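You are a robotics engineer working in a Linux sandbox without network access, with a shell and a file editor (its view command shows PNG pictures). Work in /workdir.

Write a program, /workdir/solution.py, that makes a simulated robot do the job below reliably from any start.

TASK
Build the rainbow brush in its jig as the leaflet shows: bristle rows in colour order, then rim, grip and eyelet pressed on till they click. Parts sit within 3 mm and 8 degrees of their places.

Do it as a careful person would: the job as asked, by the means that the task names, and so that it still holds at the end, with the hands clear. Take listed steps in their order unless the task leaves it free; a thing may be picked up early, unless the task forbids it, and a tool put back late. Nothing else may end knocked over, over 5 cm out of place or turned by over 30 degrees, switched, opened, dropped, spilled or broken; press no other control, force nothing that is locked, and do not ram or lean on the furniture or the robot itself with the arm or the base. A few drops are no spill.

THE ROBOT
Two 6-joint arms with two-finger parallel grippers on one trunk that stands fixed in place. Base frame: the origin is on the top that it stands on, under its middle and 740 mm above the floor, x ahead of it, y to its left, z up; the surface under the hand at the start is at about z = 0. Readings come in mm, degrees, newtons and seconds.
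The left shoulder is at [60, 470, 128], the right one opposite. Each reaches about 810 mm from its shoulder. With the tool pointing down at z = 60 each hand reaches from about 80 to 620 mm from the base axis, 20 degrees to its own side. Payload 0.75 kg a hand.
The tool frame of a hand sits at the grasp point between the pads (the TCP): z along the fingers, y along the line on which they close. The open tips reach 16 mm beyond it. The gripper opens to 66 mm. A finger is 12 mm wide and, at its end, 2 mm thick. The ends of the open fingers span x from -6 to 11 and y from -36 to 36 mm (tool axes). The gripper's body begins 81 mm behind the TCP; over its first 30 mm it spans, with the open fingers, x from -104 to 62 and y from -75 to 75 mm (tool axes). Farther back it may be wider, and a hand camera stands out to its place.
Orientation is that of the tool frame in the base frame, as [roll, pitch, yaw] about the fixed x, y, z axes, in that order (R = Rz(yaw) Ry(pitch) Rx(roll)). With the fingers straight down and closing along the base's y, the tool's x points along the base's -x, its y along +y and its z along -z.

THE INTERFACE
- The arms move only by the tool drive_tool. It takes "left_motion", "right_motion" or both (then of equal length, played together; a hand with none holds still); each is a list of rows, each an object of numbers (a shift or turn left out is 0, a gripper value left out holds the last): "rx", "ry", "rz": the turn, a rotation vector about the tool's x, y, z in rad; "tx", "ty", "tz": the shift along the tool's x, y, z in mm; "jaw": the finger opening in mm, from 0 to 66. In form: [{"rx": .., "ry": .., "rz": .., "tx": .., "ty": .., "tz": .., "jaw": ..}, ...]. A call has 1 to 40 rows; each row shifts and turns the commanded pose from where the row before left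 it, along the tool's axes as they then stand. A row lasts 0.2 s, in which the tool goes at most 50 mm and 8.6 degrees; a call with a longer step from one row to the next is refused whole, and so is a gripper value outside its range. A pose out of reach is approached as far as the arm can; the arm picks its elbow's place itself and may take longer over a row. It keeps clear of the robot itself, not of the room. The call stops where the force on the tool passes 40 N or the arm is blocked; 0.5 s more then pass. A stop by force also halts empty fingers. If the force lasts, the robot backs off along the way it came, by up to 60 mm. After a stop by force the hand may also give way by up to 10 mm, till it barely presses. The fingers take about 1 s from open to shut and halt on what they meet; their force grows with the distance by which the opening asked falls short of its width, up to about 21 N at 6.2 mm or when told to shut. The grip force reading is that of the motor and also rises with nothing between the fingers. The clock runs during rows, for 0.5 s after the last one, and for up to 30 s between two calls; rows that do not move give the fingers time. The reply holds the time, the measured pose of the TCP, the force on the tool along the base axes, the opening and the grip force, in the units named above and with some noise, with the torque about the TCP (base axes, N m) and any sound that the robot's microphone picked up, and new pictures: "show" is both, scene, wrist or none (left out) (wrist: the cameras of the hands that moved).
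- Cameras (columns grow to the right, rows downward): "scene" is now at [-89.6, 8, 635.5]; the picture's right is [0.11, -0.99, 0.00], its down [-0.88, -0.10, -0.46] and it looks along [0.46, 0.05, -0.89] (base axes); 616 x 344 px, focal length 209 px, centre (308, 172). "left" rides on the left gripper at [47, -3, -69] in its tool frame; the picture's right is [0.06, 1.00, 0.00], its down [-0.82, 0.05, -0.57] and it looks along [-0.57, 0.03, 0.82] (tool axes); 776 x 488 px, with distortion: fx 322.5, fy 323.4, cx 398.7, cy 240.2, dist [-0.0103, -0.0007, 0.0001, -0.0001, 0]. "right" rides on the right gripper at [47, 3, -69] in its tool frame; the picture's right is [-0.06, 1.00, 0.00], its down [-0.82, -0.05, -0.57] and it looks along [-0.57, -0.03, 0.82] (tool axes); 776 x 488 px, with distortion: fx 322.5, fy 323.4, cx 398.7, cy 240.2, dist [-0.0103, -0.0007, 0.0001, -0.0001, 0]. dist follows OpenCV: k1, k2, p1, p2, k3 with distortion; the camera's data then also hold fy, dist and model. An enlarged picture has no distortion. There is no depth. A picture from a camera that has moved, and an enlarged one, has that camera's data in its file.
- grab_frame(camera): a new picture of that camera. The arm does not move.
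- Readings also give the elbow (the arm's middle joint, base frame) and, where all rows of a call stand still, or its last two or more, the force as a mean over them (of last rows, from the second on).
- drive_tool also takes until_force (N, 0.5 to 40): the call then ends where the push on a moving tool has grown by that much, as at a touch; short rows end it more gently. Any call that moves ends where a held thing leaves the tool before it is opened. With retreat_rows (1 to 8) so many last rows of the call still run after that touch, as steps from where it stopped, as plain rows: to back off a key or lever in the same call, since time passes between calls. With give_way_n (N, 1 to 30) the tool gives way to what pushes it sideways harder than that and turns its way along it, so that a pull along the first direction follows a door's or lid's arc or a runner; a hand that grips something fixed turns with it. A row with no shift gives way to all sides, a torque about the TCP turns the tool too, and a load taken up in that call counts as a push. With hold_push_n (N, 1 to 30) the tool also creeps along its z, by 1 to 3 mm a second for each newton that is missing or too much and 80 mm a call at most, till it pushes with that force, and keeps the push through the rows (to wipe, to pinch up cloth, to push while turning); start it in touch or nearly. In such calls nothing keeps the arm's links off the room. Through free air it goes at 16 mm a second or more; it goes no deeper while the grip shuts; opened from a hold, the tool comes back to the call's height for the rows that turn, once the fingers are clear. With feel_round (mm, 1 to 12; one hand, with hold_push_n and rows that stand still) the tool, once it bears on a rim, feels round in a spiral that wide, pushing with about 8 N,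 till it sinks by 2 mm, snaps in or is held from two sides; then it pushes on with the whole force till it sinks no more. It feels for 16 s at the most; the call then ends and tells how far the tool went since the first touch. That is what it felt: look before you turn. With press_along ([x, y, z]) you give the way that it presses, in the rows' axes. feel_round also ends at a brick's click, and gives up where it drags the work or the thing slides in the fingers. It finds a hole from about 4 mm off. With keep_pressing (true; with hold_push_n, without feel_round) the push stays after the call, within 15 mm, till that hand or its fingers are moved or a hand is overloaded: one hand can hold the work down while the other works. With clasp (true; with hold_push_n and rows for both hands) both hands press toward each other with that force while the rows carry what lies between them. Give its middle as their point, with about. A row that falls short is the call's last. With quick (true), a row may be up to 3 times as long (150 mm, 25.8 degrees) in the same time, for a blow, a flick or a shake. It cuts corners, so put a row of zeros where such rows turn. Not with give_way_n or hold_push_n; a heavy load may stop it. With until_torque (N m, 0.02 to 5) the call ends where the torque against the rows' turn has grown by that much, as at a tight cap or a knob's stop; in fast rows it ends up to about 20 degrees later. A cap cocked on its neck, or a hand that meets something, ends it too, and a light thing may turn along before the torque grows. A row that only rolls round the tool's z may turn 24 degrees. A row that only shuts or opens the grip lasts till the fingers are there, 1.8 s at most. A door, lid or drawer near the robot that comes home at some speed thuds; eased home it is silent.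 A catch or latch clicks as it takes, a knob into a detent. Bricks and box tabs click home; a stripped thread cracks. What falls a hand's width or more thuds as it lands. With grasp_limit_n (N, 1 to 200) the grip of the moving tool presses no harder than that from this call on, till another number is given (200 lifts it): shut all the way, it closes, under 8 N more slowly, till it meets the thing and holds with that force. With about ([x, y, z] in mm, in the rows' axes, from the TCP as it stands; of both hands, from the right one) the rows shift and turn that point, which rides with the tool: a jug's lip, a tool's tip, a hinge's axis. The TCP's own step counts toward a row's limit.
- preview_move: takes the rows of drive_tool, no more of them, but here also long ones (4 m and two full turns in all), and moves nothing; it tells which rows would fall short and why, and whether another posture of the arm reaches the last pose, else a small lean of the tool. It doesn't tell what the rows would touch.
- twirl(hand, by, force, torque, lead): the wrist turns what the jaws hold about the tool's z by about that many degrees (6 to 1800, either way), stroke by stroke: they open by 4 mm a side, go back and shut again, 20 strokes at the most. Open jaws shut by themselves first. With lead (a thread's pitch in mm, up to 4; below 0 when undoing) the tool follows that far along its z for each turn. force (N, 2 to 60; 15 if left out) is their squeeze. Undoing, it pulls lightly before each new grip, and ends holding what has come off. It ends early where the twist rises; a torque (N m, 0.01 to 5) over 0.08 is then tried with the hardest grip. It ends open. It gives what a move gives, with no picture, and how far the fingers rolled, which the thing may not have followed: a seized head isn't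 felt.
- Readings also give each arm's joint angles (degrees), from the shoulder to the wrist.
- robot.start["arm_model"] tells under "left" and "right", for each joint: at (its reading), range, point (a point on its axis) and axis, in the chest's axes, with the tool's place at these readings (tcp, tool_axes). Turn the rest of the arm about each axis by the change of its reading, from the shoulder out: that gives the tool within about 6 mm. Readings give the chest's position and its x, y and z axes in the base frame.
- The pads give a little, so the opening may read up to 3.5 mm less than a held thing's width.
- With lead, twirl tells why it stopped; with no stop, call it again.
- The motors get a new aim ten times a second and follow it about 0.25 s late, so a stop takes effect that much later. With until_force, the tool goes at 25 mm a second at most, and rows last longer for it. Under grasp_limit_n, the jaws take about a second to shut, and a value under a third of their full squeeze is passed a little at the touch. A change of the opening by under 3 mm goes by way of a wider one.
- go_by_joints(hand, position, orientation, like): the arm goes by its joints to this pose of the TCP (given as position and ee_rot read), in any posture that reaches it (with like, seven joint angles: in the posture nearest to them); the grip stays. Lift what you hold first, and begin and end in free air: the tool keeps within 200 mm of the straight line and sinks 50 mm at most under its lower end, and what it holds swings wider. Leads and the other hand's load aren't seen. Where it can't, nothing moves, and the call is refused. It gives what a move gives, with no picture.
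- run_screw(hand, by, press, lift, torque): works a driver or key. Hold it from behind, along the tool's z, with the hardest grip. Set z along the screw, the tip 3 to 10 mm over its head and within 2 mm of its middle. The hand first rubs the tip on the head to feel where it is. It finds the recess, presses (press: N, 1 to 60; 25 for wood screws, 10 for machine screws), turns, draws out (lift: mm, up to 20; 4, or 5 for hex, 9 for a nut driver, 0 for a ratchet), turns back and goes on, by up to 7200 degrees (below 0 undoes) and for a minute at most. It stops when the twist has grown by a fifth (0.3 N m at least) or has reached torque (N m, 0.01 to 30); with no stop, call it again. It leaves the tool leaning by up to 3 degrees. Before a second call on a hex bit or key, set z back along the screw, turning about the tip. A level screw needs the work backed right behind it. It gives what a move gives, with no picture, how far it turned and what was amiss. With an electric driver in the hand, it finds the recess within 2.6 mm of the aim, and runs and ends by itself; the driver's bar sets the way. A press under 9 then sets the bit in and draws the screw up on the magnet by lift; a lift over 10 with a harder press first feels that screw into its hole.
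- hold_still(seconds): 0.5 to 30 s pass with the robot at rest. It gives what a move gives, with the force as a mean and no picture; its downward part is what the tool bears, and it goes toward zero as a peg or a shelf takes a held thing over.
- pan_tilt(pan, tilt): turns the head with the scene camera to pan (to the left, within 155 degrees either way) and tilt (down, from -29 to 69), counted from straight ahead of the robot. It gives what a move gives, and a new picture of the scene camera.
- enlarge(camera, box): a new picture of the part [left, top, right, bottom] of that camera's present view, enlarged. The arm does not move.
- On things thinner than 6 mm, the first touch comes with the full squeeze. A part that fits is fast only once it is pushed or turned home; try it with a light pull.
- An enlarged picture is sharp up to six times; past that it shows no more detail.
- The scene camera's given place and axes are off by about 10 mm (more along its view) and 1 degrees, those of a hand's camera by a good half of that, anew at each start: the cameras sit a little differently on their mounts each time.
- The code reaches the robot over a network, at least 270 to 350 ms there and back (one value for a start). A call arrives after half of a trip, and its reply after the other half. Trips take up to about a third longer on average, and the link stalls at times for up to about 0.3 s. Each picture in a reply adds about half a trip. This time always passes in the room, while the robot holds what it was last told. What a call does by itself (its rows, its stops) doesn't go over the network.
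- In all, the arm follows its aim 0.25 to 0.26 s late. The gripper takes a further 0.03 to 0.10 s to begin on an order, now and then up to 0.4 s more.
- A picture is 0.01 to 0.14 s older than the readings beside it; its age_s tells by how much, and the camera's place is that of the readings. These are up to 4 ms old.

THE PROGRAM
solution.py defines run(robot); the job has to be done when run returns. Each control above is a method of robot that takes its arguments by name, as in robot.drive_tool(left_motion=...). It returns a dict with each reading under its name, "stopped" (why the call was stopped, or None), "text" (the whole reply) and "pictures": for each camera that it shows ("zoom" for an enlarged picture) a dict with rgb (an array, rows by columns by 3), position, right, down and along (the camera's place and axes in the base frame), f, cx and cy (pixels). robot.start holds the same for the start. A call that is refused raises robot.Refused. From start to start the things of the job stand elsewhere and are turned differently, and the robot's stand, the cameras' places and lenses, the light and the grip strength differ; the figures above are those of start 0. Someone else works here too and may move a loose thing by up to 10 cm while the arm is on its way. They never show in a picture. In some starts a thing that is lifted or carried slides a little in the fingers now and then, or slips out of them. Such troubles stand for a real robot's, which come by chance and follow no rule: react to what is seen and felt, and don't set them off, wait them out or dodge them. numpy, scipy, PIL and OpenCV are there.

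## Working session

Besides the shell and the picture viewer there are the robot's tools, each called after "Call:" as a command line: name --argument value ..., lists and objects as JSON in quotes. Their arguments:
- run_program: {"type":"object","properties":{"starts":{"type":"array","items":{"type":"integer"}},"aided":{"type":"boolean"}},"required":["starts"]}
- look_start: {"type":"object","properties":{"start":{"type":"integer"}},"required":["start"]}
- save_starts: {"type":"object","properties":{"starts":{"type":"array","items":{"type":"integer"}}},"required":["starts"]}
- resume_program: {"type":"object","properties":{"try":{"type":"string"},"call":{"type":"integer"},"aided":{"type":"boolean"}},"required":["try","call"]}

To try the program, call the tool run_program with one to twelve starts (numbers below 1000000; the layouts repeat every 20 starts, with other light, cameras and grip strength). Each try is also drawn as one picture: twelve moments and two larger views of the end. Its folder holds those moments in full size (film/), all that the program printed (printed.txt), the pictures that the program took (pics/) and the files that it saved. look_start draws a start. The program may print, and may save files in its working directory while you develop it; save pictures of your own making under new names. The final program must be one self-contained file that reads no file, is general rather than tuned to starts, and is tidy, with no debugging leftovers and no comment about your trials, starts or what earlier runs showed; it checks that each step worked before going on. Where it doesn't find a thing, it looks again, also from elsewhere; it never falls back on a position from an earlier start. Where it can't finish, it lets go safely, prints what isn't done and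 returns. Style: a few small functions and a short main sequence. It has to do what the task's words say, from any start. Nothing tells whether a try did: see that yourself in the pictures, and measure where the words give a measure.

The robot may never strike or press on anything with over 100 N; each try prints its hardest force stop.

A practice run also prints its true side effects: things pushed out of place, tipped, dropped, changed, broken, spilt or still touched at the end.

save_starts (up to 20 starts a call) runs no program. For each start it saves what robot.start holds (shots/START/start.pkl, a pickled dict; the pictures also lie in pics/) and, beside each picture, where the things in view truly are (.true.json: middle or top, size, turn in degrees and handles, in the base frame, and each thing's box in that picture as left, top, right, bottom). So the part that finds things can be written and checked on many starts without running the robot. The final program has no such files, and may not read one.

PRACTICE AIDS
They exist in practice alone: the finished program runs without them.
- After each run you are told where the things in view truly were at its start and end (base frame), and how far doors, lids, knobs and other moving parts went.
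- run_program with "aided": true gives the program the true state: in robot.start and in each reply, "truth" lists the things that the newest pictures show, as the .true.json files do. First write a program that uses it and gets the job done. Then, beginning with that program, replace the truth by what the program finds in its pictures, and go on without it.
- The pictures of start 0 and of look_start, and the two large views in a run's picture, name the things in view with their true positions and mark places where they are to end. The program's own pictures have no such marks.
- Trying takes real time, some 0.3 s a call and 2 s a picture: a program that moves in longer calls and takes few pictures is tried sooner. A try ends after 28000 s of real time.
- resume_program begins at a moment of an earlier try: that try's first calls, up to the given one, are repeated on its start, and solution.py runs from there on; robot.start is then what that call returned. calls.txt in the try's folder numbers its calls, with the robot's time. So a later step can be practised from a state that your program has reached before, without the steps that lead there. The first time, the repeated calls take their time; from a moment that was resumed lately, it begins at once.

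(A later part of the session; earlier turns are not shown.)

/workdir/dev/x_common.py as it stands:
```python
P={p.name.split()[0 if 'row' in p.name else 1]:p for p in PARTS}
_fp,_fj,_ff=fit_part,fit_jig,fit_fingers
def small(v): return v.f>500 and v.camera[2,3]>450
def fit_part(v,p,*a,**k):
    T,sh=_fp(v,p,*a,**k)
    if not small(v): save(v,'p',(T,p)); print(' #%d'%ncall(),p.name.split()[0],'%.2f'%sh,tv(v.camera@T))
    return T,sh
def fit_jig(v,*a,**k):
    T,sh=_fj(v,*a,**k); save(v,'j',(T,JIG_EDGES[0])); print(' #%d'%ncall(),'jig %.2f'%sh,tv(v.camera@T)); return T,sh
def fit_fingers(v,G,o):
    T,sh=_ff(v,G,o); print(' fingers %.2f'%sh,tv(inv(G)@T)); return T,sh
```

Call:
run_program --starts '[101,104]' --aided true

```text
start 101: the program ran to its end; ended at 393 s after 278 calls; force stops 0; side effects: none; picture: runs/035_start101/film.png
truly, at the start (base frame, mm): red bristle row middle [142.0, -16.0, 14.0], turned -159.0 degrees; orange bristle row middle [278.0, -386.0, 14.0], turned 141.0 degrees; yellow bristle row middle [433.0, 186.0, 14.0], turned -65.0 degrees; green bristle row middle [545.0, -475.0, 14.0], turned 103.0 degrees; teal bristle row middle [494.0, 190.0, 14.0], turned 161.0 degrees; blue bristle row middle [418.0, -352.0, 14.0], turned -70.0 degrees; purple bristle row middle [515.0, -24.0, 14.0], turned 62.0 degrees; brush rim middle [224.0, -104.0, 5.0], turned 94.0 degrees; handle grip middle [190.0, 115.0, 6.0], turned -13.0 degrees; hanging eyelet middle [456.0, -161.0, 7.0], turned -96.0 degrees; brush body middle [370.0, -86.0, 16.0], turned -90.0 degrees; leaflet middle [663.0, 29.0, 133.0], turned -91.0 degrees; eyelet stand middle [335.0, -400.0, 5.0], turned -90.0 degrees
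truly, at the end (base frame, mm): red bristle row middle [146.0, -27.0, 14.0], turned -161.0 degrees; orange bristle row middle [278.0, -386.0, 14.0], turned 141.0 degrees; yellow bristle row middle [433.0, 186.0, 14.0], turned -65.0 degrees; green bristle row middle [545.0, -475.0, 14.0], turned 103.0 degrees; teal bristle row middle [494.0, 190.0, 14.0], turned 161.0 degrees; blue bristle row middle [418.0, -352.0, 14.0], turned -70.0 degrees; purple bristle row middle [515.0, -24.0, 14.0], turned 62.0 degrees; brush rim middle [224.0, -104.0, 5.0], turned 94.0 degrees; handle grip middle [190.0, 115.0, 6.0], turned -13.0 degrees; eyelet stand middle [335.0, -400.0, 5.0], turned -90.0 degrees
red bristle row: the fingers have missed the red bristle row
  TROUBLE 51 [([143.0, -17.0, 14.0], -159.0, 0)]
red bristle row: the fingers have missed the red bristle row
  TROUBLE 88 [([142.0, -19.0, 14.0], -159.0, 2)]
red bristle row: the fingers have missed the red bristle row
  TROUBLE 125 [([143.0, -20.0, 14.0], -160.0, 1)]
red bristle row: the fingers have missed the red bristle row
  TROUBLE 160 [([144.0, -22.0, 15.0], -161.0, 1)]
red bristle row: the fingers have missed the red bristle row
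  TROUBLE 195 [([144.0, -24.0, 14.0], -161.0, 0)]
red bristle row: the fingers have missed the red bristle row
  TROUBLE 232 [([145.0, -25.0, 14.0], -161.0, 0)]
red bristle row: the fingers have missed the red bristle row
  TROUBLE 269 [([146.0, -27.0, 14.0], -161.0, 1)]
fitted 0 calls 278

start 104: the program ran to its end; ended at 322 s after 233 calls; force stops 0; side effects: none; picture: runs/035_start104/film.png
truly, at the start (base frame, mm): red bristle row middle [288.0, 299.0, 14.0], turned -21.0 degrees; orange bristle row middle [296.0, -283.0, 14.0], turned 52.0 degrees; yellow bristle row middle [151.0, -57.0, 14.0], turned -23.0 degrees; green bristle row middle [290.0, -62.0, 14.0], turned -123.0 degrees; teal bristle row middle [499.0, 235.0, 14.0], turned 169.0 degrees; blue bristle row middle [204.0, -324.0, 14.0], turned -50.0 degrees; purple bristle row middle [325.0, 239.0, 14.0], turned 114.0 degrees; brush rim middle [172.0, -165.0, 5.0], turned 133.0 degrees; handle grip middle [441.0, 106.0, 6.0], turned -98.0 degrees; hanging eyelet middle [523.0, -80.0, 7.0], turned 100.0 degrees; brush body middle [370.0, -86.0, 16.0], turned -90.0 degrees; leaflet middle [661.0, -33.0, 133.0], turned -89.0 degrees; eyelet stand middle [335.0, -400.0, 5.0], turned -90.0 degrees
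truly, at the end (base frame, mm): red bristle row middle [286.0, 304.0, 14.0], turned -21.0 degrees; orange bristle row middle [296.0, -283.0, 14.0], turned 52.0 degrees; yellow bristle row middle [151.0, -57.0, 14.0], turned -23.0 degrees; green bristle row middle [290.0, -62.0, 14.0], turned -123.0 degrees; teal bristle row middle [499.0, 235.0, 14.0], turned 169.0 degrees; blue bristle row middle [204.0, -324.0, 14.0], turned -50.0 degrees; purple bristle row middle [325.0, 239.0, 14.0], turned 114.0 degrees; brush rim middle [172.0, -165.0, 5.0], turned 133.0 degrees; handle grip middle [441.0, 106.0, 6.0], turned -98.0 degrees; hanging eyelet middle [523.0, -80.0, 7.0], turned 100.0 degrees; eyelet stand middle [335.0, -400.0, 5.0], turned -90.0 degrees
red bristle row: the fingers have missed the red bristle row
  TROUBLE 45 [([288.0, 300.0, 14.0], -21.0, 2)]
red bristle row: the fingers have missed the red bristle row
  TROUBLE 75 [([288.0, 300.0, 14.0], -21.0, 0)]
red bristle row: the fingers have missed the red bristle row
  TROUBLE 105 [([288.0, 301.0, 14.0], -21.0, 0)]
red bristle row: the fingers have missed the red bristle row
  TROUBLE 135 [([287.0, 302.0, 14.0], -21.0, 0)]
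red bristle row: the fingers have missed the red bristle row
  TROUBLE 165 [([287.0, 304.0, 14.0], -21.0, 0)]
red bristle row: the fingers have missed the red bristle row
  TROUBLE 195 [([287.0, 304.0, 14.0], -21.0, 0)]
red bristle row: the fingers have missed the red bristle row
  TROUBLE 225 [([286.0, 304.0, 14.0], -21.0, 0)]
fitted 0 calls 233
```

```bash
cd /workdir && ls && wc -l src/*.py dev/*.py && grep -n "shut" runs/035_start101/detail.txt | head; cat mk.sh rep.sh last.sh
```

```text
dev
last.sh
mk.sh
mont.py
old
pics
rep.sh
runs
shots
solution.py
src
start0
v
    54 src/a_geom.py
    87 src/b_shapes.py
   322 src/c_vision.py
   245 src/d_arm.py
    63 src/e_parts.py
   156 src/f_bench.py
   324 src/g_work.py
    17 dev/an1.py
     7 dev/an10.py
    16 dev/an11.py
    25 dev/an12.py
    25 dev/an13.py
     6 dev/an2.py
    20 dev/an3.py
    29 dev/an4.py
    21 dev/an5.py
    16 dev/an6.py
    14 dev/an7.py
    12 dev/an8.py
    21 dev/an9.py
    57 dev/base.py
    34 dev/cal1.py
    43 dev/cal2.py
    26 dev/cal3.py
    16 dev/col.py
    62 dev/dbg.py
    15 dev/e1.py
     9 dev/e10.py
    17 dev/e11.py
    20 dev/e12.py
    18 dev/e13.py
    23 dev/e14.py
     6 dev/e15.py
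    13 dev/e16.py
     1 dev/e17.py
     6 dev/e18.py
    13 dev/e19.py
    47 dev/e2.py
     9 dev/e20.py
    16 dev/e21.py
    24 dev/e22.py
     4 dev/e23.py
    18 dev/e3.py
    22 dev/e4.py
    11 dev/e5.py
    12 dev/e6.py
    15 dev/e7.py
    17 dev/e8.py
    12 dev/e9.py
    24 dev/fin.py
    26 dev/kin.py
    14 dev/lib.py
    11 dev/pitch.py
    60 dev/prt.py
    24 dev/servo.py
    21 dev/sv.py
    10 dev/t1.py
    97 dev/trk.py
    25 dev/vis.py
    11 dev/x_common.py
  2389 total
16:  shut 51 width 29.0 16.6 [-0.4  0.6 -0.7 -0.3 -0.4 -0.2]
23:  shut 88 width 29.0 17.0 [ 0.1  0.7 -0.7  0.1  0.   0.1]
30:  shut 125 width 29.0 17.0 [ 0.2  0.7 -1.   0.   0.1 -0.1]
36:  shut 160 width 29.0 17.0 [ 0.7  1.4 -1.5 -0.1  0.1 -0.2]
42:  shut 195 width 29.0 16.6 [-0.4  0.4  0.   0.   0.1  0.2]
49:  shut 232 width 29.0 16.6 [ 0.2  0.9 -0.1  0.1  0.1 -0. ]
56:  shut 269 width 29.0 17.0 [ 0.3  0.5 -0.4 -0.1  0.  -0.1]
#!/bin/bash
# mk.sh experiment.py [checkpoint.pkl]
cd /workdir; cat src/[a-g]_*.py dev/dbg.py > solution.py
[ -n "$2" ] && echo "STATE='$(base64 -w0 $2)'" >> solution.py
cat dev/x_common.py $1 >> solution.py
#!/bin/bash
d=${1:-$(./last.sh)}; grep -v '^ #.*\[\|CKPT' $d/detail.txt | cut -c1-160; grep '^ #.*\[' $d/detail.txt | awk '{printf "%s:%s:%s ", $1,$2,$3}'
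#!/bin/bash
cd /workdir; d=$(ls -d runs/* | tail -1); echo $d
```

```bash
cd /workdir && cat src/a_geom.py src/b_shapes.py src/e_parts.py
```

```text
import copy
from itertools import islice

import cv2
import numpy as np
from numpy.linalg import inv, norm
from scipy.optimize import least_squares
from scipy.spatial.transform import Rotation


# ------------------------------------------------------------------ geometry (mm, degrees)

def pose(shift=(0, 0, 0), turn=(0, 0, 0)):
    """A 4x4 pose from a shift and a rotation vector."""
    T = np.eye(4)
    T[:3, :3] = cv2.Rodrigues(np.radians(np.array(turn, float)))[0]
    T[:3, 3] = shift
    return T


def turn_of(T):
    return Rotation.from_matrix(T[:3, :3]).as_rotvec(degrees=True)


def flat(x, y, yaw, z=0):
    return pose((x, y, z), (0, 0, yaw))


def yaw_of(T):
    return np.degrees(np.arctan2(T[1, 0] - T[0, 1], T[0, 0] + T[1, 1]))


def apply(T, points):
    return np.asarray(points) @ T[:3, :3].T + T[:3, 3]


def raised(T, dz):
    return pose((0, 0, dz)) @ T


def level(T):
    return flat(T[0, 3], T[1, 3], yaw_of(T), T[2, 3])


def tilt_of(T):
    return np.degrees(np.arccos(np.clip(T[2, 2], -1, 1)))


def between(A, B, step=30, swing=8):
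    """Evenly spaced poses after A, up to B."""
    shift, turn = B[:3, 3] - A[:3, 3], turn_of(B @ inv(A))
    n = int(max(1, np.ceil(norm(shift) / step), np.ceil(norm(turn) / swing)))
    return [pose(A[:3, 3] + shift * k / n, turn * k / n) @ pose(turn=turn_of(A)) for k in range(1, n + 1)]


# ------------------------------------------------------------------ shapes, as lists of convex solids

def oval(a, b, z, power=2, n=32, at=(0, 0)):
    t = np.arange(n) * 2 * np.pi / n
    c, s = np.cos(t), np.sin(t)
    return np.c_[at[0] + a * np.sign(c) * abs(c) ** (2 / power),
                 at[1] + b * np.sign(s) * abs(s) ** (2 / power), np.full(n, z)]


def block(width, length, height, radius):
    """A box with rounded edges, standing on z = 0."""
    ball = np.array(list(np.ndindex(2, 2, 2))[1:], float)
    ball *= radius / norm(ball, axis=1, keepdims=True)
    corner = np.array([width, length, height]) / 2 - radius + ball
    return np.vstack([corner * (1 - 2 * np.array(s)) for s in np.ndindex(2, 2, 2)]) + (0, 0, height / 2)


def row_solids(length, count, pitch):
    solids = [block(9, length, 9, 1.1)]
    for at in [(x, (k - (count - 1) / 2) * pitch) for x in (-2.2, 2.2) for k in range(count)]:
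        for sections in (((1.05, 8.7), (0.75, 25.9)), ((1.17, 25.9), (0.95, 28))):
            solids.append(np.vstack([oval(r, r, z, n=6, at=at) for r, z in sections]))
    return solids


def rim_solids():
    sections = ((62, 29, 0), (62, 29, 8.2), (61.4, 28.4, 8.8), (51.2, 17.6, 8.8), (51.2, 17.6, 4))
    rings = np.stack([oval(a, b, z, 3, 48) for a, b, z in sections], 1)
    return [np.vstack([rings[k - 1], rings[k]]) for k in range(48)]


def eyelet_solids():
    return [np.vstack([oval(r, r, z) for r, z in sections])
            for sections in (((9, 6), (9, 12.5), (7.5, 14)), ((5, 0), (5, 6)))]


def finger_solids(opening, length):
    """The last millimetres of both fingers, in the frame of the fingertips."""
    return [np.array([(x, side * (opening / 2 - 0.1 + y), -d) for d in (0, length)
                      for x in (5 + 0.225 * d, -5 - 0.34 * d) for y in (0.09 * d, 1.55 + 0.36 * d)])
            for side in (1, -1)]


SLOT_LENGTHS = (29.8, 37.8, 42.8, 44.8, 42.8, 37.8, 29.8)
HEAD, POCKET, HOLE = 54, -53, -101      # along the brush body, which is the x axis of the jig


def jig_edges():
    """Points on the jig's edges, their directions, and the sign of the brightness step outwards."""
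    def outline(corners, sign, step=2.0):
        for a, b in zip(corners, np.roll(corners, -1, 0)):
            n = max(1, int(norm(b - a) / step) - 1)
            for k in range(n):
                yield [*(a + (b - a) * (k + 1) / (n + 1)), *(b - a), sign]

    def rectangle(x, width, length, z):
        return np.array([(x + u * width / 2, v * length / 2, z) for u, v in ((-1, -1), (1, -1), (1, 1), (-1, 1))])

    edges = []
    for k, length in enumerate(SLOT_LENGTHS):
        edges += outline(rectangle(HEAD + 14 * (k - 3), 9.8, length, 24), 1)
    edges += outline(oval(55.9, 24.3, 24, 3, 96, (HEAD, 0)), 0, 9)
    edges += [e for e in outline(oval(62, 29, 20, 3, 96, (HEAD, 0)), 0, 9) if e[0] > 0 or abs(e[1]) > 13]
    handle = np.array([(-8, 11.8, 20), (-104, 14, 20), (-112, 12, 20), (-116, 7, 20)])
    edges += [e for e in outline(np.vstack([handle, handle[::-1] * (1, -1, 1)]), 0, 2.5) if e[0] < -9]
    edges += outline(rectangle(POCKET, 60.8, 15.8, 20), 1)
    edges += outline(oval(5.3, 5.3, 20, at=(HOLE, 0)), 1)
    edges += [e for e in outline(rectangle(0, 280, 92, 8), -1, 5) if abs(e[0]) < 134 or abs(e[1]) < 40]
    edges = np.array(edges)
    return edges[:, :3], edges[:, 3:6], edges[:, 6]


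JIG_EDGES = jig_edges()
JIG_BLOCK = block(280, 92, 8, 1)
BRUSH_BLOCK = block(240, 62, 44, 1)
LEAFLET_BLOCK = np.array([(x, y, z) for x in (-210, 210) for y, z in ((-96, 0), (96, 0), (0, 265))], float)


def jig_plan(x, y):
    return 2 * ((abs(x) < 140) & (abs(y) < 46)) - ((abs(x) < 160) & (abs(y) < 70))


def leaflet_plan(x, y):
    """The foot of its front."""
    return 2 * ((abs(x) < 210) & (abs(y + 76) < 20)) - ((abs(x) < 240) & (abs(y + 90) < 34))


# ------------------------------------------------------------------ the parts

class Part:
    """A part of the brush. Its frame lies in the middle of its underside; the fingers close along its y axis."""

    def __init__(self, name, solids, colour, home, depth, lead, tilt, slack, height, turns=(0, 180), holds=()):
        self.name, self.solids, self.coloured, self.home = name, solids, solids, home
        self.hue, self.hue_range, self.saturation = colour
        self.size = np.ptp(np.vstack(solids), axis=0)
        self.depth = depth                      # from where it enters its seat down to where it is home
        self.lead = np.array(lead, float)       # the point that enters first
        self.tilt = np.array(tilt, float)       # how it is tilted to enter
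        self.slack = np.array([*slack, 0])      # how far from the wall of its seat it is set down
        self.height = height                    # where the fingertips take it
        self.turns = turns                      # the turns about z that leave it the same
        self.holds = holds                      # further places (x, y, turn) to carry it by

    def grasp(self, lean, x=0, y=0, turn=0):
        return flat(x, y, turn, self.height) @ pose(turn=(0, lean, 0)) @ DOWN

    def outline(self, view, T):
        return view.silhouette(T, self.solids)

    def seated(self):
        """What is still seen of the part when it is home."""
        rest, surface = copy.copy(self), self.depth - 0.3 if self in ROWS + [GRIP] else 0
        rest.solids, rest.coloured = ([np.maximum(solid, (-99, -99, surface)) for solid in s] for s in (self.solids, self.coloured))
        return rest


class Eyelet(Part):
    """It is known by its top and the hole in that; its polished sides show only against something pale."""

    def __init__(self, *data, **more):
        super().__init__(*data, **more)
        self.coloured = [self.solids[0][self.solids[0][:, 2] > 12]]

    def outline(self, view, T):
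        points, directions = view.silhouette(T, self.solids, 2)
        uv, n = view.normals(T, points, directions)
        hole, clear = oval(2.6, 2.6, 14, n=24), (points[:, 2] > 12.4) | (pixel(view.grey, uv + 6 * n) > 9)
        return np.vstack([points[clear], hole]), np.vstack([directions[clear], np.cross(hole, (0, 0, 1))])


def bristle_row(k, colour, hue, hue_range, count, pitch):
    length = SLOT_LENGTHS[k] - 0.8
    return Part(colour + " bristle row", row_solids(length, count, pitch), (hue, hue_range, 0.12 if colour == "purple" else 0.25),
                flat(HEAD + 14 * (k - 3), 0, 0, 15), 9, (4.5, length / 2, 0), (-120 / length, 12, 0), (-1.4, -1.6), 15,
                holds=[(0, 0, 90)])


ROWS = [bristle_row(k, *row) for k, row in enumerate([
    ("red", 1, 6, 4, 5.33), ("orange", 16, 6, 6, 4.78), ("yellow", 48, 8, 7, 4.42), ("green", 103, 12, 7, 4.45),
    ("teal", 185, 12, 7, 4.42), ("blue", 229, 11, 6, 4.78), ("purple", 261, 11, 4, 5.33)])]
RIM = Part("brush rim", rim_solids(), (327, 15, 0.08), flat(HEAD, 0, 0, 20), 4, (50, 17, 0), (-2, 1.5, 0), (1.2, 1.2), 4.5,
           holds=[(0, 23.3, 0), (0, -23.3, 0), (56.6, 0, 90), (-56.6, 0, 90)])
GRIP = Part("handle grip", [block(60, 15, 11, 2)], (327, 15, 0.08), flat(POCKET, 0, 0, 16), 4, (30, 7.5, 0), (-8, 2.5, 0), (-1.6, -1.4), 7,
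            holds=[(20, 0, 0), (-20, 0, 0)])
EYELET = Eyelet("hanging eyelet", eyelet_solids(), (39, 12, 0.2), flat(HOLE, 0, 0, 14), 6, (0, 0, 0), (0, 0, 0), (0, 0), 9.5,
              turns=range(0, 360, 30))
PARTS = ROWS + [RIM, GRIP, EYELET]
```

```bash
cd /workdir && cat src/g_work.py
```

```text
# ------------------------------------------------------------------ finding and taking a part

def leads(part, bench, doubted):
    """Points where a part may be: the last known one, then those of a new survey, then what the hand cameras see."""
    def fresh(points):
        return [point for point in points if all(norm(point - other) > 15 for other in doubted)]

    yield from bench.leads[part][:1]
    bench.survey()
    yield from (fresh(bench.leads[part]) or bench.leads[part])[:3]
    for arm in bench.arms:
        bench.call(arm)
        out = np.sign(SHOULDERS[arm.side][1])
        for x, y in ((500, 330), (250, 330), (250, 100), (500, 100), (30, 160), (-60, 330)):
            bench.call(arm)
            for view in islice(arm.views_of(np.array([x, y * out, 0.]), 280), 1):
                fits = sightings(bench.prepare(view, bench.frame_for(arm)), part)
                yield from fresh([apply(inv(bench.frame_for(arm)), T[:3, 3]) for T, score in fits if score > 0.2])[:2]


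def arms_for(part, point, bench):
    """The arms that may get to a point; one that can also fit the part comes first."""
    def distance(arm):
        return norm((point - SHOULDERS[arm.side])[:2])

    arms = sorted((arm for arm in bench.arms if distance(arm) < 680), key=distance)
    return sorted(arms, key=lambda arm: distance(arm) > 570 or not fitting_ways(arm, part))


def find(arm, part, point, bench):
    """Looks for a part at a point, from up to two sides. Gives its pose, or None."""
    point = apply(bench.frame_for(arm), point)
    for view in islice(arm.views_of(point, 190), 2):
        view.mark_glare()
        place, share = fit_standing(view, part, point, 22)
        if share > 0.45:
            return place
    return None


def see_standing(arm, part, guess):
    """The pose of a part that stands close under the hand."""
    view = arm.look()
    view.mark_glare()
    guesses = [inv(view.camera) @ guess @ flat(0, 0, yaw) for yaw in range(-16, 17, 4)]
    T, share = fit_part(view, part, guesses, 60, (5, 5, 3, 0.5, 0.5, 5))
    if share < 0.6:
        raise Trouble("the %s is not where it was" % part.name)
    return level(view.camera @ T)


def width_in(part, grasp):
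    """How wide the part is between the fingers."""
    points = apply(inv(grasp), np.vstack(part.solids))
    return np.ptp(points[abs(points[:, 1]) < 35 if part is not RIM or not grasp[:2, 3].any() else norm(points[:, :2], axis=1) < 12, 1])


def pick(arm, part, place, grasp):
    """Takes a part from above it."""
    width = width_in(part, grasp)
    for _ in range(4):
        place = see_standing(arm, part, place)
        off = inv(place @ grasp) @ arm.where()
        if norm((arm.where() - place @ grasp)[:2, 3]) < 2.5 and norm(turn_of(off)) < 3 and norm(off[:3, 3]) < 24:
            break
        arm.move(raised(place @ grasp, 18))
    arm.grip(width + 14)
    arm.move(place @ grasp, 6)
    held = inv(arm.where()) @ place
    arm.grip(0)
    print("  shut", ncall(), "width %.1f" % width, arm.value("opening"), tv(held @ grasp))  # DEBUG
    if not -5 < arm.value("opening") - width < 3:
        raise Trouble("the fingers have missed the " + part.name)
    arm.part, arm.held = part, pose((0, -(held @ grasp)[1, 3], 0)) @ held


def take(arm, part, place, grasps):
    """Takes a part with the first of the grasps that the arm can get to. Tells which that is, or gives None."""
    for k, grasp in enumerate(grasps):
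        places = sorted((place @ flat(0, 0, turn) for turn in part.turns), key=lambda T: abs(joints(arm.side, T @ grasp)[5]))
        chosen = arm.try_going([raised(T @ grasp, 24) for T in places], below=28)
        if chosen is not None:
            pick(arm, part, places[chosen], grasp)
            return k
    return None


# ------------------------------------------------------------------ carrying a part

def see_held(arm, view, shape):
    """Measures how the part sits in the fingers, where it may have slid."""
    T, share = fit_part(view, shape, [inv(arm.mount) @ arm.held], 16, (3, 3, 3, 3, 3, 3))
    if share < 0.6:
        guesses = [inv(arm.mount) @ pose((0, 0, dz), (0, turn, 0)) @ arm.held for turn in range(-30, 31, 10) for dz in (0, 6)]
        T, share = best([(T, share), fit_part(view, shape, guesses, 50, (5, 5, 5, 4, 8, 4))])
    if share < 0.5:
        raise Trouble("the %s is not in the fingers as it should be" % shape.name)
    arm.held = arm.mount @ T


def carry(arm, places):
    """Carries the held part above the brush's height to the first of the poses that it can get to. Tells which that is."""
    height = 52 - apply(DOWN @ arm.held, np.vstack(arm.part.solids))[:, 2].min()
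    return arm.go([T @ inv(arm.held) for T in places], height, 10)


def let_go(arm):
    arm.move(arm.where())
    arm.grip(arm.value("opening") + 14)
    arm.part = arm.held = None
    arm.rise(30)


def set_down(arm, bench):
    """Puts the held part on a bare spot from which an arm can take it for fitting."""
    part, frame = arm.part, bench.frame_for(arm)
    ways = [(other, way[1]) for other in bench.arms for way in fitting_ways(other, part)[:1]]
    here = apply(inv(frame), arm.where()[:3, 3])

    def suits(T):
        return arm.reaches(raised(frame @ T, 40) @ inv(arm.held)) and bench.is_bare(part, T) and any(
            all(other.reaches(T @ flat(x, y, 0, 40) @ grasp) for x in (-20, 20) for y in (-20, 20)) for other, grasp in ways)

    spots = [np.array([x, y, 0]) for x in range(90, 520, 20) for y in range(-340, 341, 20) if np.hypot(x, y) > 170]
    spots.sort(key=lambda spot: norm(spot - here) + 1.5 * norm(spot - bench.jig[:3, 3]))
    places = list(islice((T for spot in spots for yaw in range(0, 360, 30) if suits(T := flat(*spot[:2], yaw))), 24))
    place = places[carry(arm, [raised(frame @ T, 10) for T in places])]
    see_held(arm, arm.look(), part)
    arm.move(raised(frame @ place, -1) @ inv(arm.held), 4)
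    let_go(arm)
    bench.leads[part] = [place[:3, 3]]
    print("  set down", ncall(), tv(place), tr(part.name))  # DEBUG


# ------------------------------------------------------------------ fitting a part

def entering(part, home, offset, tilt=1):
    """The pose of a part whose leading point lies at this offset from the mouth of its seat."""
    return home @ pose(part.lead + (0, 0, part.depth) + offset, part.tilt * tilt) @ pose(-part.lead)


def fitting_ways(arm, part):
    """The (home, grasp) pairs with which this arm can fit the part, best first."""
    ways = []
    for lean in (8, 0, 16, 24):
        for turn in (0,) if part in ROWS else part.turns:
            home, grasp = part.home @ flat(0, 0, turn), part.grasp(lean)
            poses = [arm.jig @ home @ grasp] + [entering(part, arm.jig @ home, (0, 0, dz)) @ grasp for dz in (0, 28)]
            if all(arm.reaches(T) for T in poses):
                ways.append((abs(joints(arm.side, poses[0])[5]) // 60, len(ways), home, grasp))
    return [way[2:] for way in sorted(ways)]


def see_jig(arm, view, fitted):
    hide_fitted(view, arm.jig, fitted)
    T, share = fit_jig(view, inv(view.camera) @ arm.jig, 0, (3, 3, 3, 2, 2, 2))
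    if share < 0.6:
        T, share = best([(T, share), fit_jig(view, inv(view.camera) @ arm.jig, 30, (3, 3, 3, 2, 2, 2))])
    if share < 0.5:
        raise Trouble("the brush is not seen in its jig")
    arm.jig = view.camera @ T


class Fitting:
    """The way of the held part into its seat."""

    def __init__(self, arm, home, fitted):
        self.arm, self.part, self.home, self.fitted = arm, arm.part, home, fitted

    def hand(self, offset, dz, tilt=1):
        return entering(self.part, self.arm.jig @ self.home, offset + np.array([0, 0, dz]), tilt) @ inv(self.arm.held)

    def lead(self):
        """Where the leading point is, from the mouth of the seat."""
        place = inv(self.arm.jig @ self.home) @ self.arm.where() @ self.arm.held
        return apply(place, self.part.lead) - self.part.lead - (0, 0, self.part.depth)

    def look(self, shape):
        view = self.arm.look()
        see_held(self.arm, view, shape)
        view.hide(inv(self.arm.mount) @ self.arm.held, shape.solids)
        see_jig(self.arm, view, self.fitted)

    def line_up(self):
        self.look(self.part)
        for dz in (6, 4, 4, 4):
            self.arm.move(self.hand(self.part.slack, dz), 6)
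            self.look(self.part)
            print("  hover", ncall(), self.lead() - self.part.slack, "held", tv(DOWN @ self.arm.held))  # DEBUG
            if norm((self.lead() - self.part.slack)[:2]) < 1.5:
                break

    def tilt_in(self):
        """Sets the leading edge into the seat, pushes it to the wall, and levels the part on the way down."""
        arm, slack = self.arm, self.part.slack
        push, steps = -(arm.jig @ self.home)[:3, :3] @ np.sign(slack), np.linspace(0, 1, 5)[1:]
        arm.move(self.hand(slack, -1.5), 3)
        print("  dip", self.lead(), arm.value("force"))  # DEBUG
        arm.follow([self.hand(slack / 2, -2.5), self.hand(0, -3), self.hand(0, -4)], [push, push * 1.8, push * 1.8])
        print("  push", self.lead(), arm.value("force"))  # DEBUG
        arm.follow([self.hand(0, -4 - (self.part.depth - 3) * s, 1 - s) for s in steps], [push * 1.8 * (1 - s) for s in steps])
        print("  level", self.lead(), arm.value("force"), arm.heard, tr(self.part.name, "brush body"))  # DEBUG

    def press(self):
        """Presses harder and harder, till the part clicks."""
        for force in (5, 10, 15, 20):
            if not self.clicked():
                self.arm.follow([self.hand(0, -self.part.depth, 0)], [np.array([0, 0, -force])])
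                print("  press", force, self.lead(), self.arm.value("force"), self.arm.heard, tr(self.part.name))  # DEBUG

    def feel_in(self):
        """Feels for the hole in a small spiral and pushes the part home."""
        self.arm.move(self.hand(0, 2), 3)
        print("  over", self.lead(), tr(self.part.name, "brush body"))  # DEBUG
        self.arm.send([{}] * 5, hold_push_n=15, feel_round=4, press_along=(-self.arm.where()[2, :3]).tolist())
        self.arm.aim = self.arm.reading()
        print("  felt", self.lead(), self.arm.heard, tr(self.part.name, "brush body"))  # DEBUG

    def clicked(self):
        return "snap" in self.arm.heard or "click" in self.arm.heard

    def attempt(self):
        """Tells whether the part has gone home."""
        self.line_up()
        self.arm.heard = ""
        if self.part is EYELET:
            self.feel_in()
            return self.clicked()
        self.tilt_in()
        if self.part in ROWS:
            self.look(self.part.seated())
            print("  seen", self.lead())  # DEBUG
            return self.lead()[2] < 2.5 - self.part.depth
        if self.lead()[2] < -1:
            self.press()
        return self.clicked()

    def do(self):
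        carry(self.arm, [entering(self.part, self.arm.jig @ self.home, self.part.slack + (0, 0, 26))])
        for _ in range(4):
            if self.attempt():
                return let_go(self.arm)
            print("  MISS", self.part.name, ncall())  # DEBUG
            self.arm.move(self.arm.where())
            self.arm.rise(14 - self.lead()[2], step=5)
        raise Trouble("the %s does not go into its seat" % self.part.name)


def is_home(arm, part, fitted):
    """Looks whether a part that has just been let go sits in its place."""
    arm.grip(66)
    view = arm.look()
    bare = copy.copy(view)
    bare.hidden = view.hidden.copy()
    see_jig(arm, bare, fitted + [part])
    T, share = fit_part(view, part.seated(), [inv(view.camera) @ arm.jig @ part.home], 16, (2, 2, 2, 2, 2, 2))
    off = inv(arm.jig @ part.home) @ view.camera @ T
    print("  home?", ncall(), "%.2f" % share, tv(off), tr(part.name, "brush body"))  # DEBUG
    return True


# ------------------------------------------------------------------ the job

def fetch(part, bench, doubted):
    """Finds a part and takes it. Gives the arm, and the home for the part as it is held, if that arm can fit it so."""
    for point in leads(part, bench, doubted):
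        for arm in arms_for(part, point, bench):
            bench.call(arm)
            place = find(arm, part, point, bench)
            if place is None:
                break
            bench.leads[part] = []
            doubted.append(point)
            ways = [way for way in fitting_ways(arm, part)[:6] if arm.can_be_at(arm.jig @ way[0] @ way[1])]
            chosen = take(arm, part, place, [grasp for _, grasp in ways])
            if chosen is not None:
                return arm, ways[chosen][0]
            grasps = [part.grasp(lean, *hold) for lean in (0, 12, -12, 24, -24) for hold in [(0, 0, 0), *part.holds]]
            if take(arm, part, place, grasps) is not None:
                return arm, None
    raise Trouble("the %s is not found where an arm can take it" % part.name)


def make_safe(bench):
    """Gets the hands free and into the clear."""
    for arm in bench.arms:
        if arm.aim is None:
            continue
        arm.send([{}] * 3)
        if arm.part and arm.value("opening") > 3:
            arm.rise(15)
            set_down(arm, bench)
        elif arm.where()[2, 3] < 60:
            let_go(arm)
        arm.part = None


def install(part, bench):
    """Tells whether the part has been fitted."""
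    doubted = []
    for _ in range(7):
        try:
            arm, home = fetch(part, bench, doubted)
            if home is None:
                set_down(arm, bench)
                continue
            Fitting(arm, home, bench.fitted).do()
            if is_home(arm, part, bench.fitted):
                return True
        except Trouble as trouble:
            print("%s: %s" % (part.name, trouble))
            print("  TROUBLE", ncall(), tr(part.name))  # DEBUG
            make_safe(bench)
    return False


def build(bench):
    for part in PARTS[len(bench.fitted):]:
        print("==", part.name, ncall()); ckpt(part.name.split()[0 if part in ROWS else 1], b=bench)  # DEBUG
        if not install(part, bench):
            break
        bench.fitted.append(part)
    bench.park()
```

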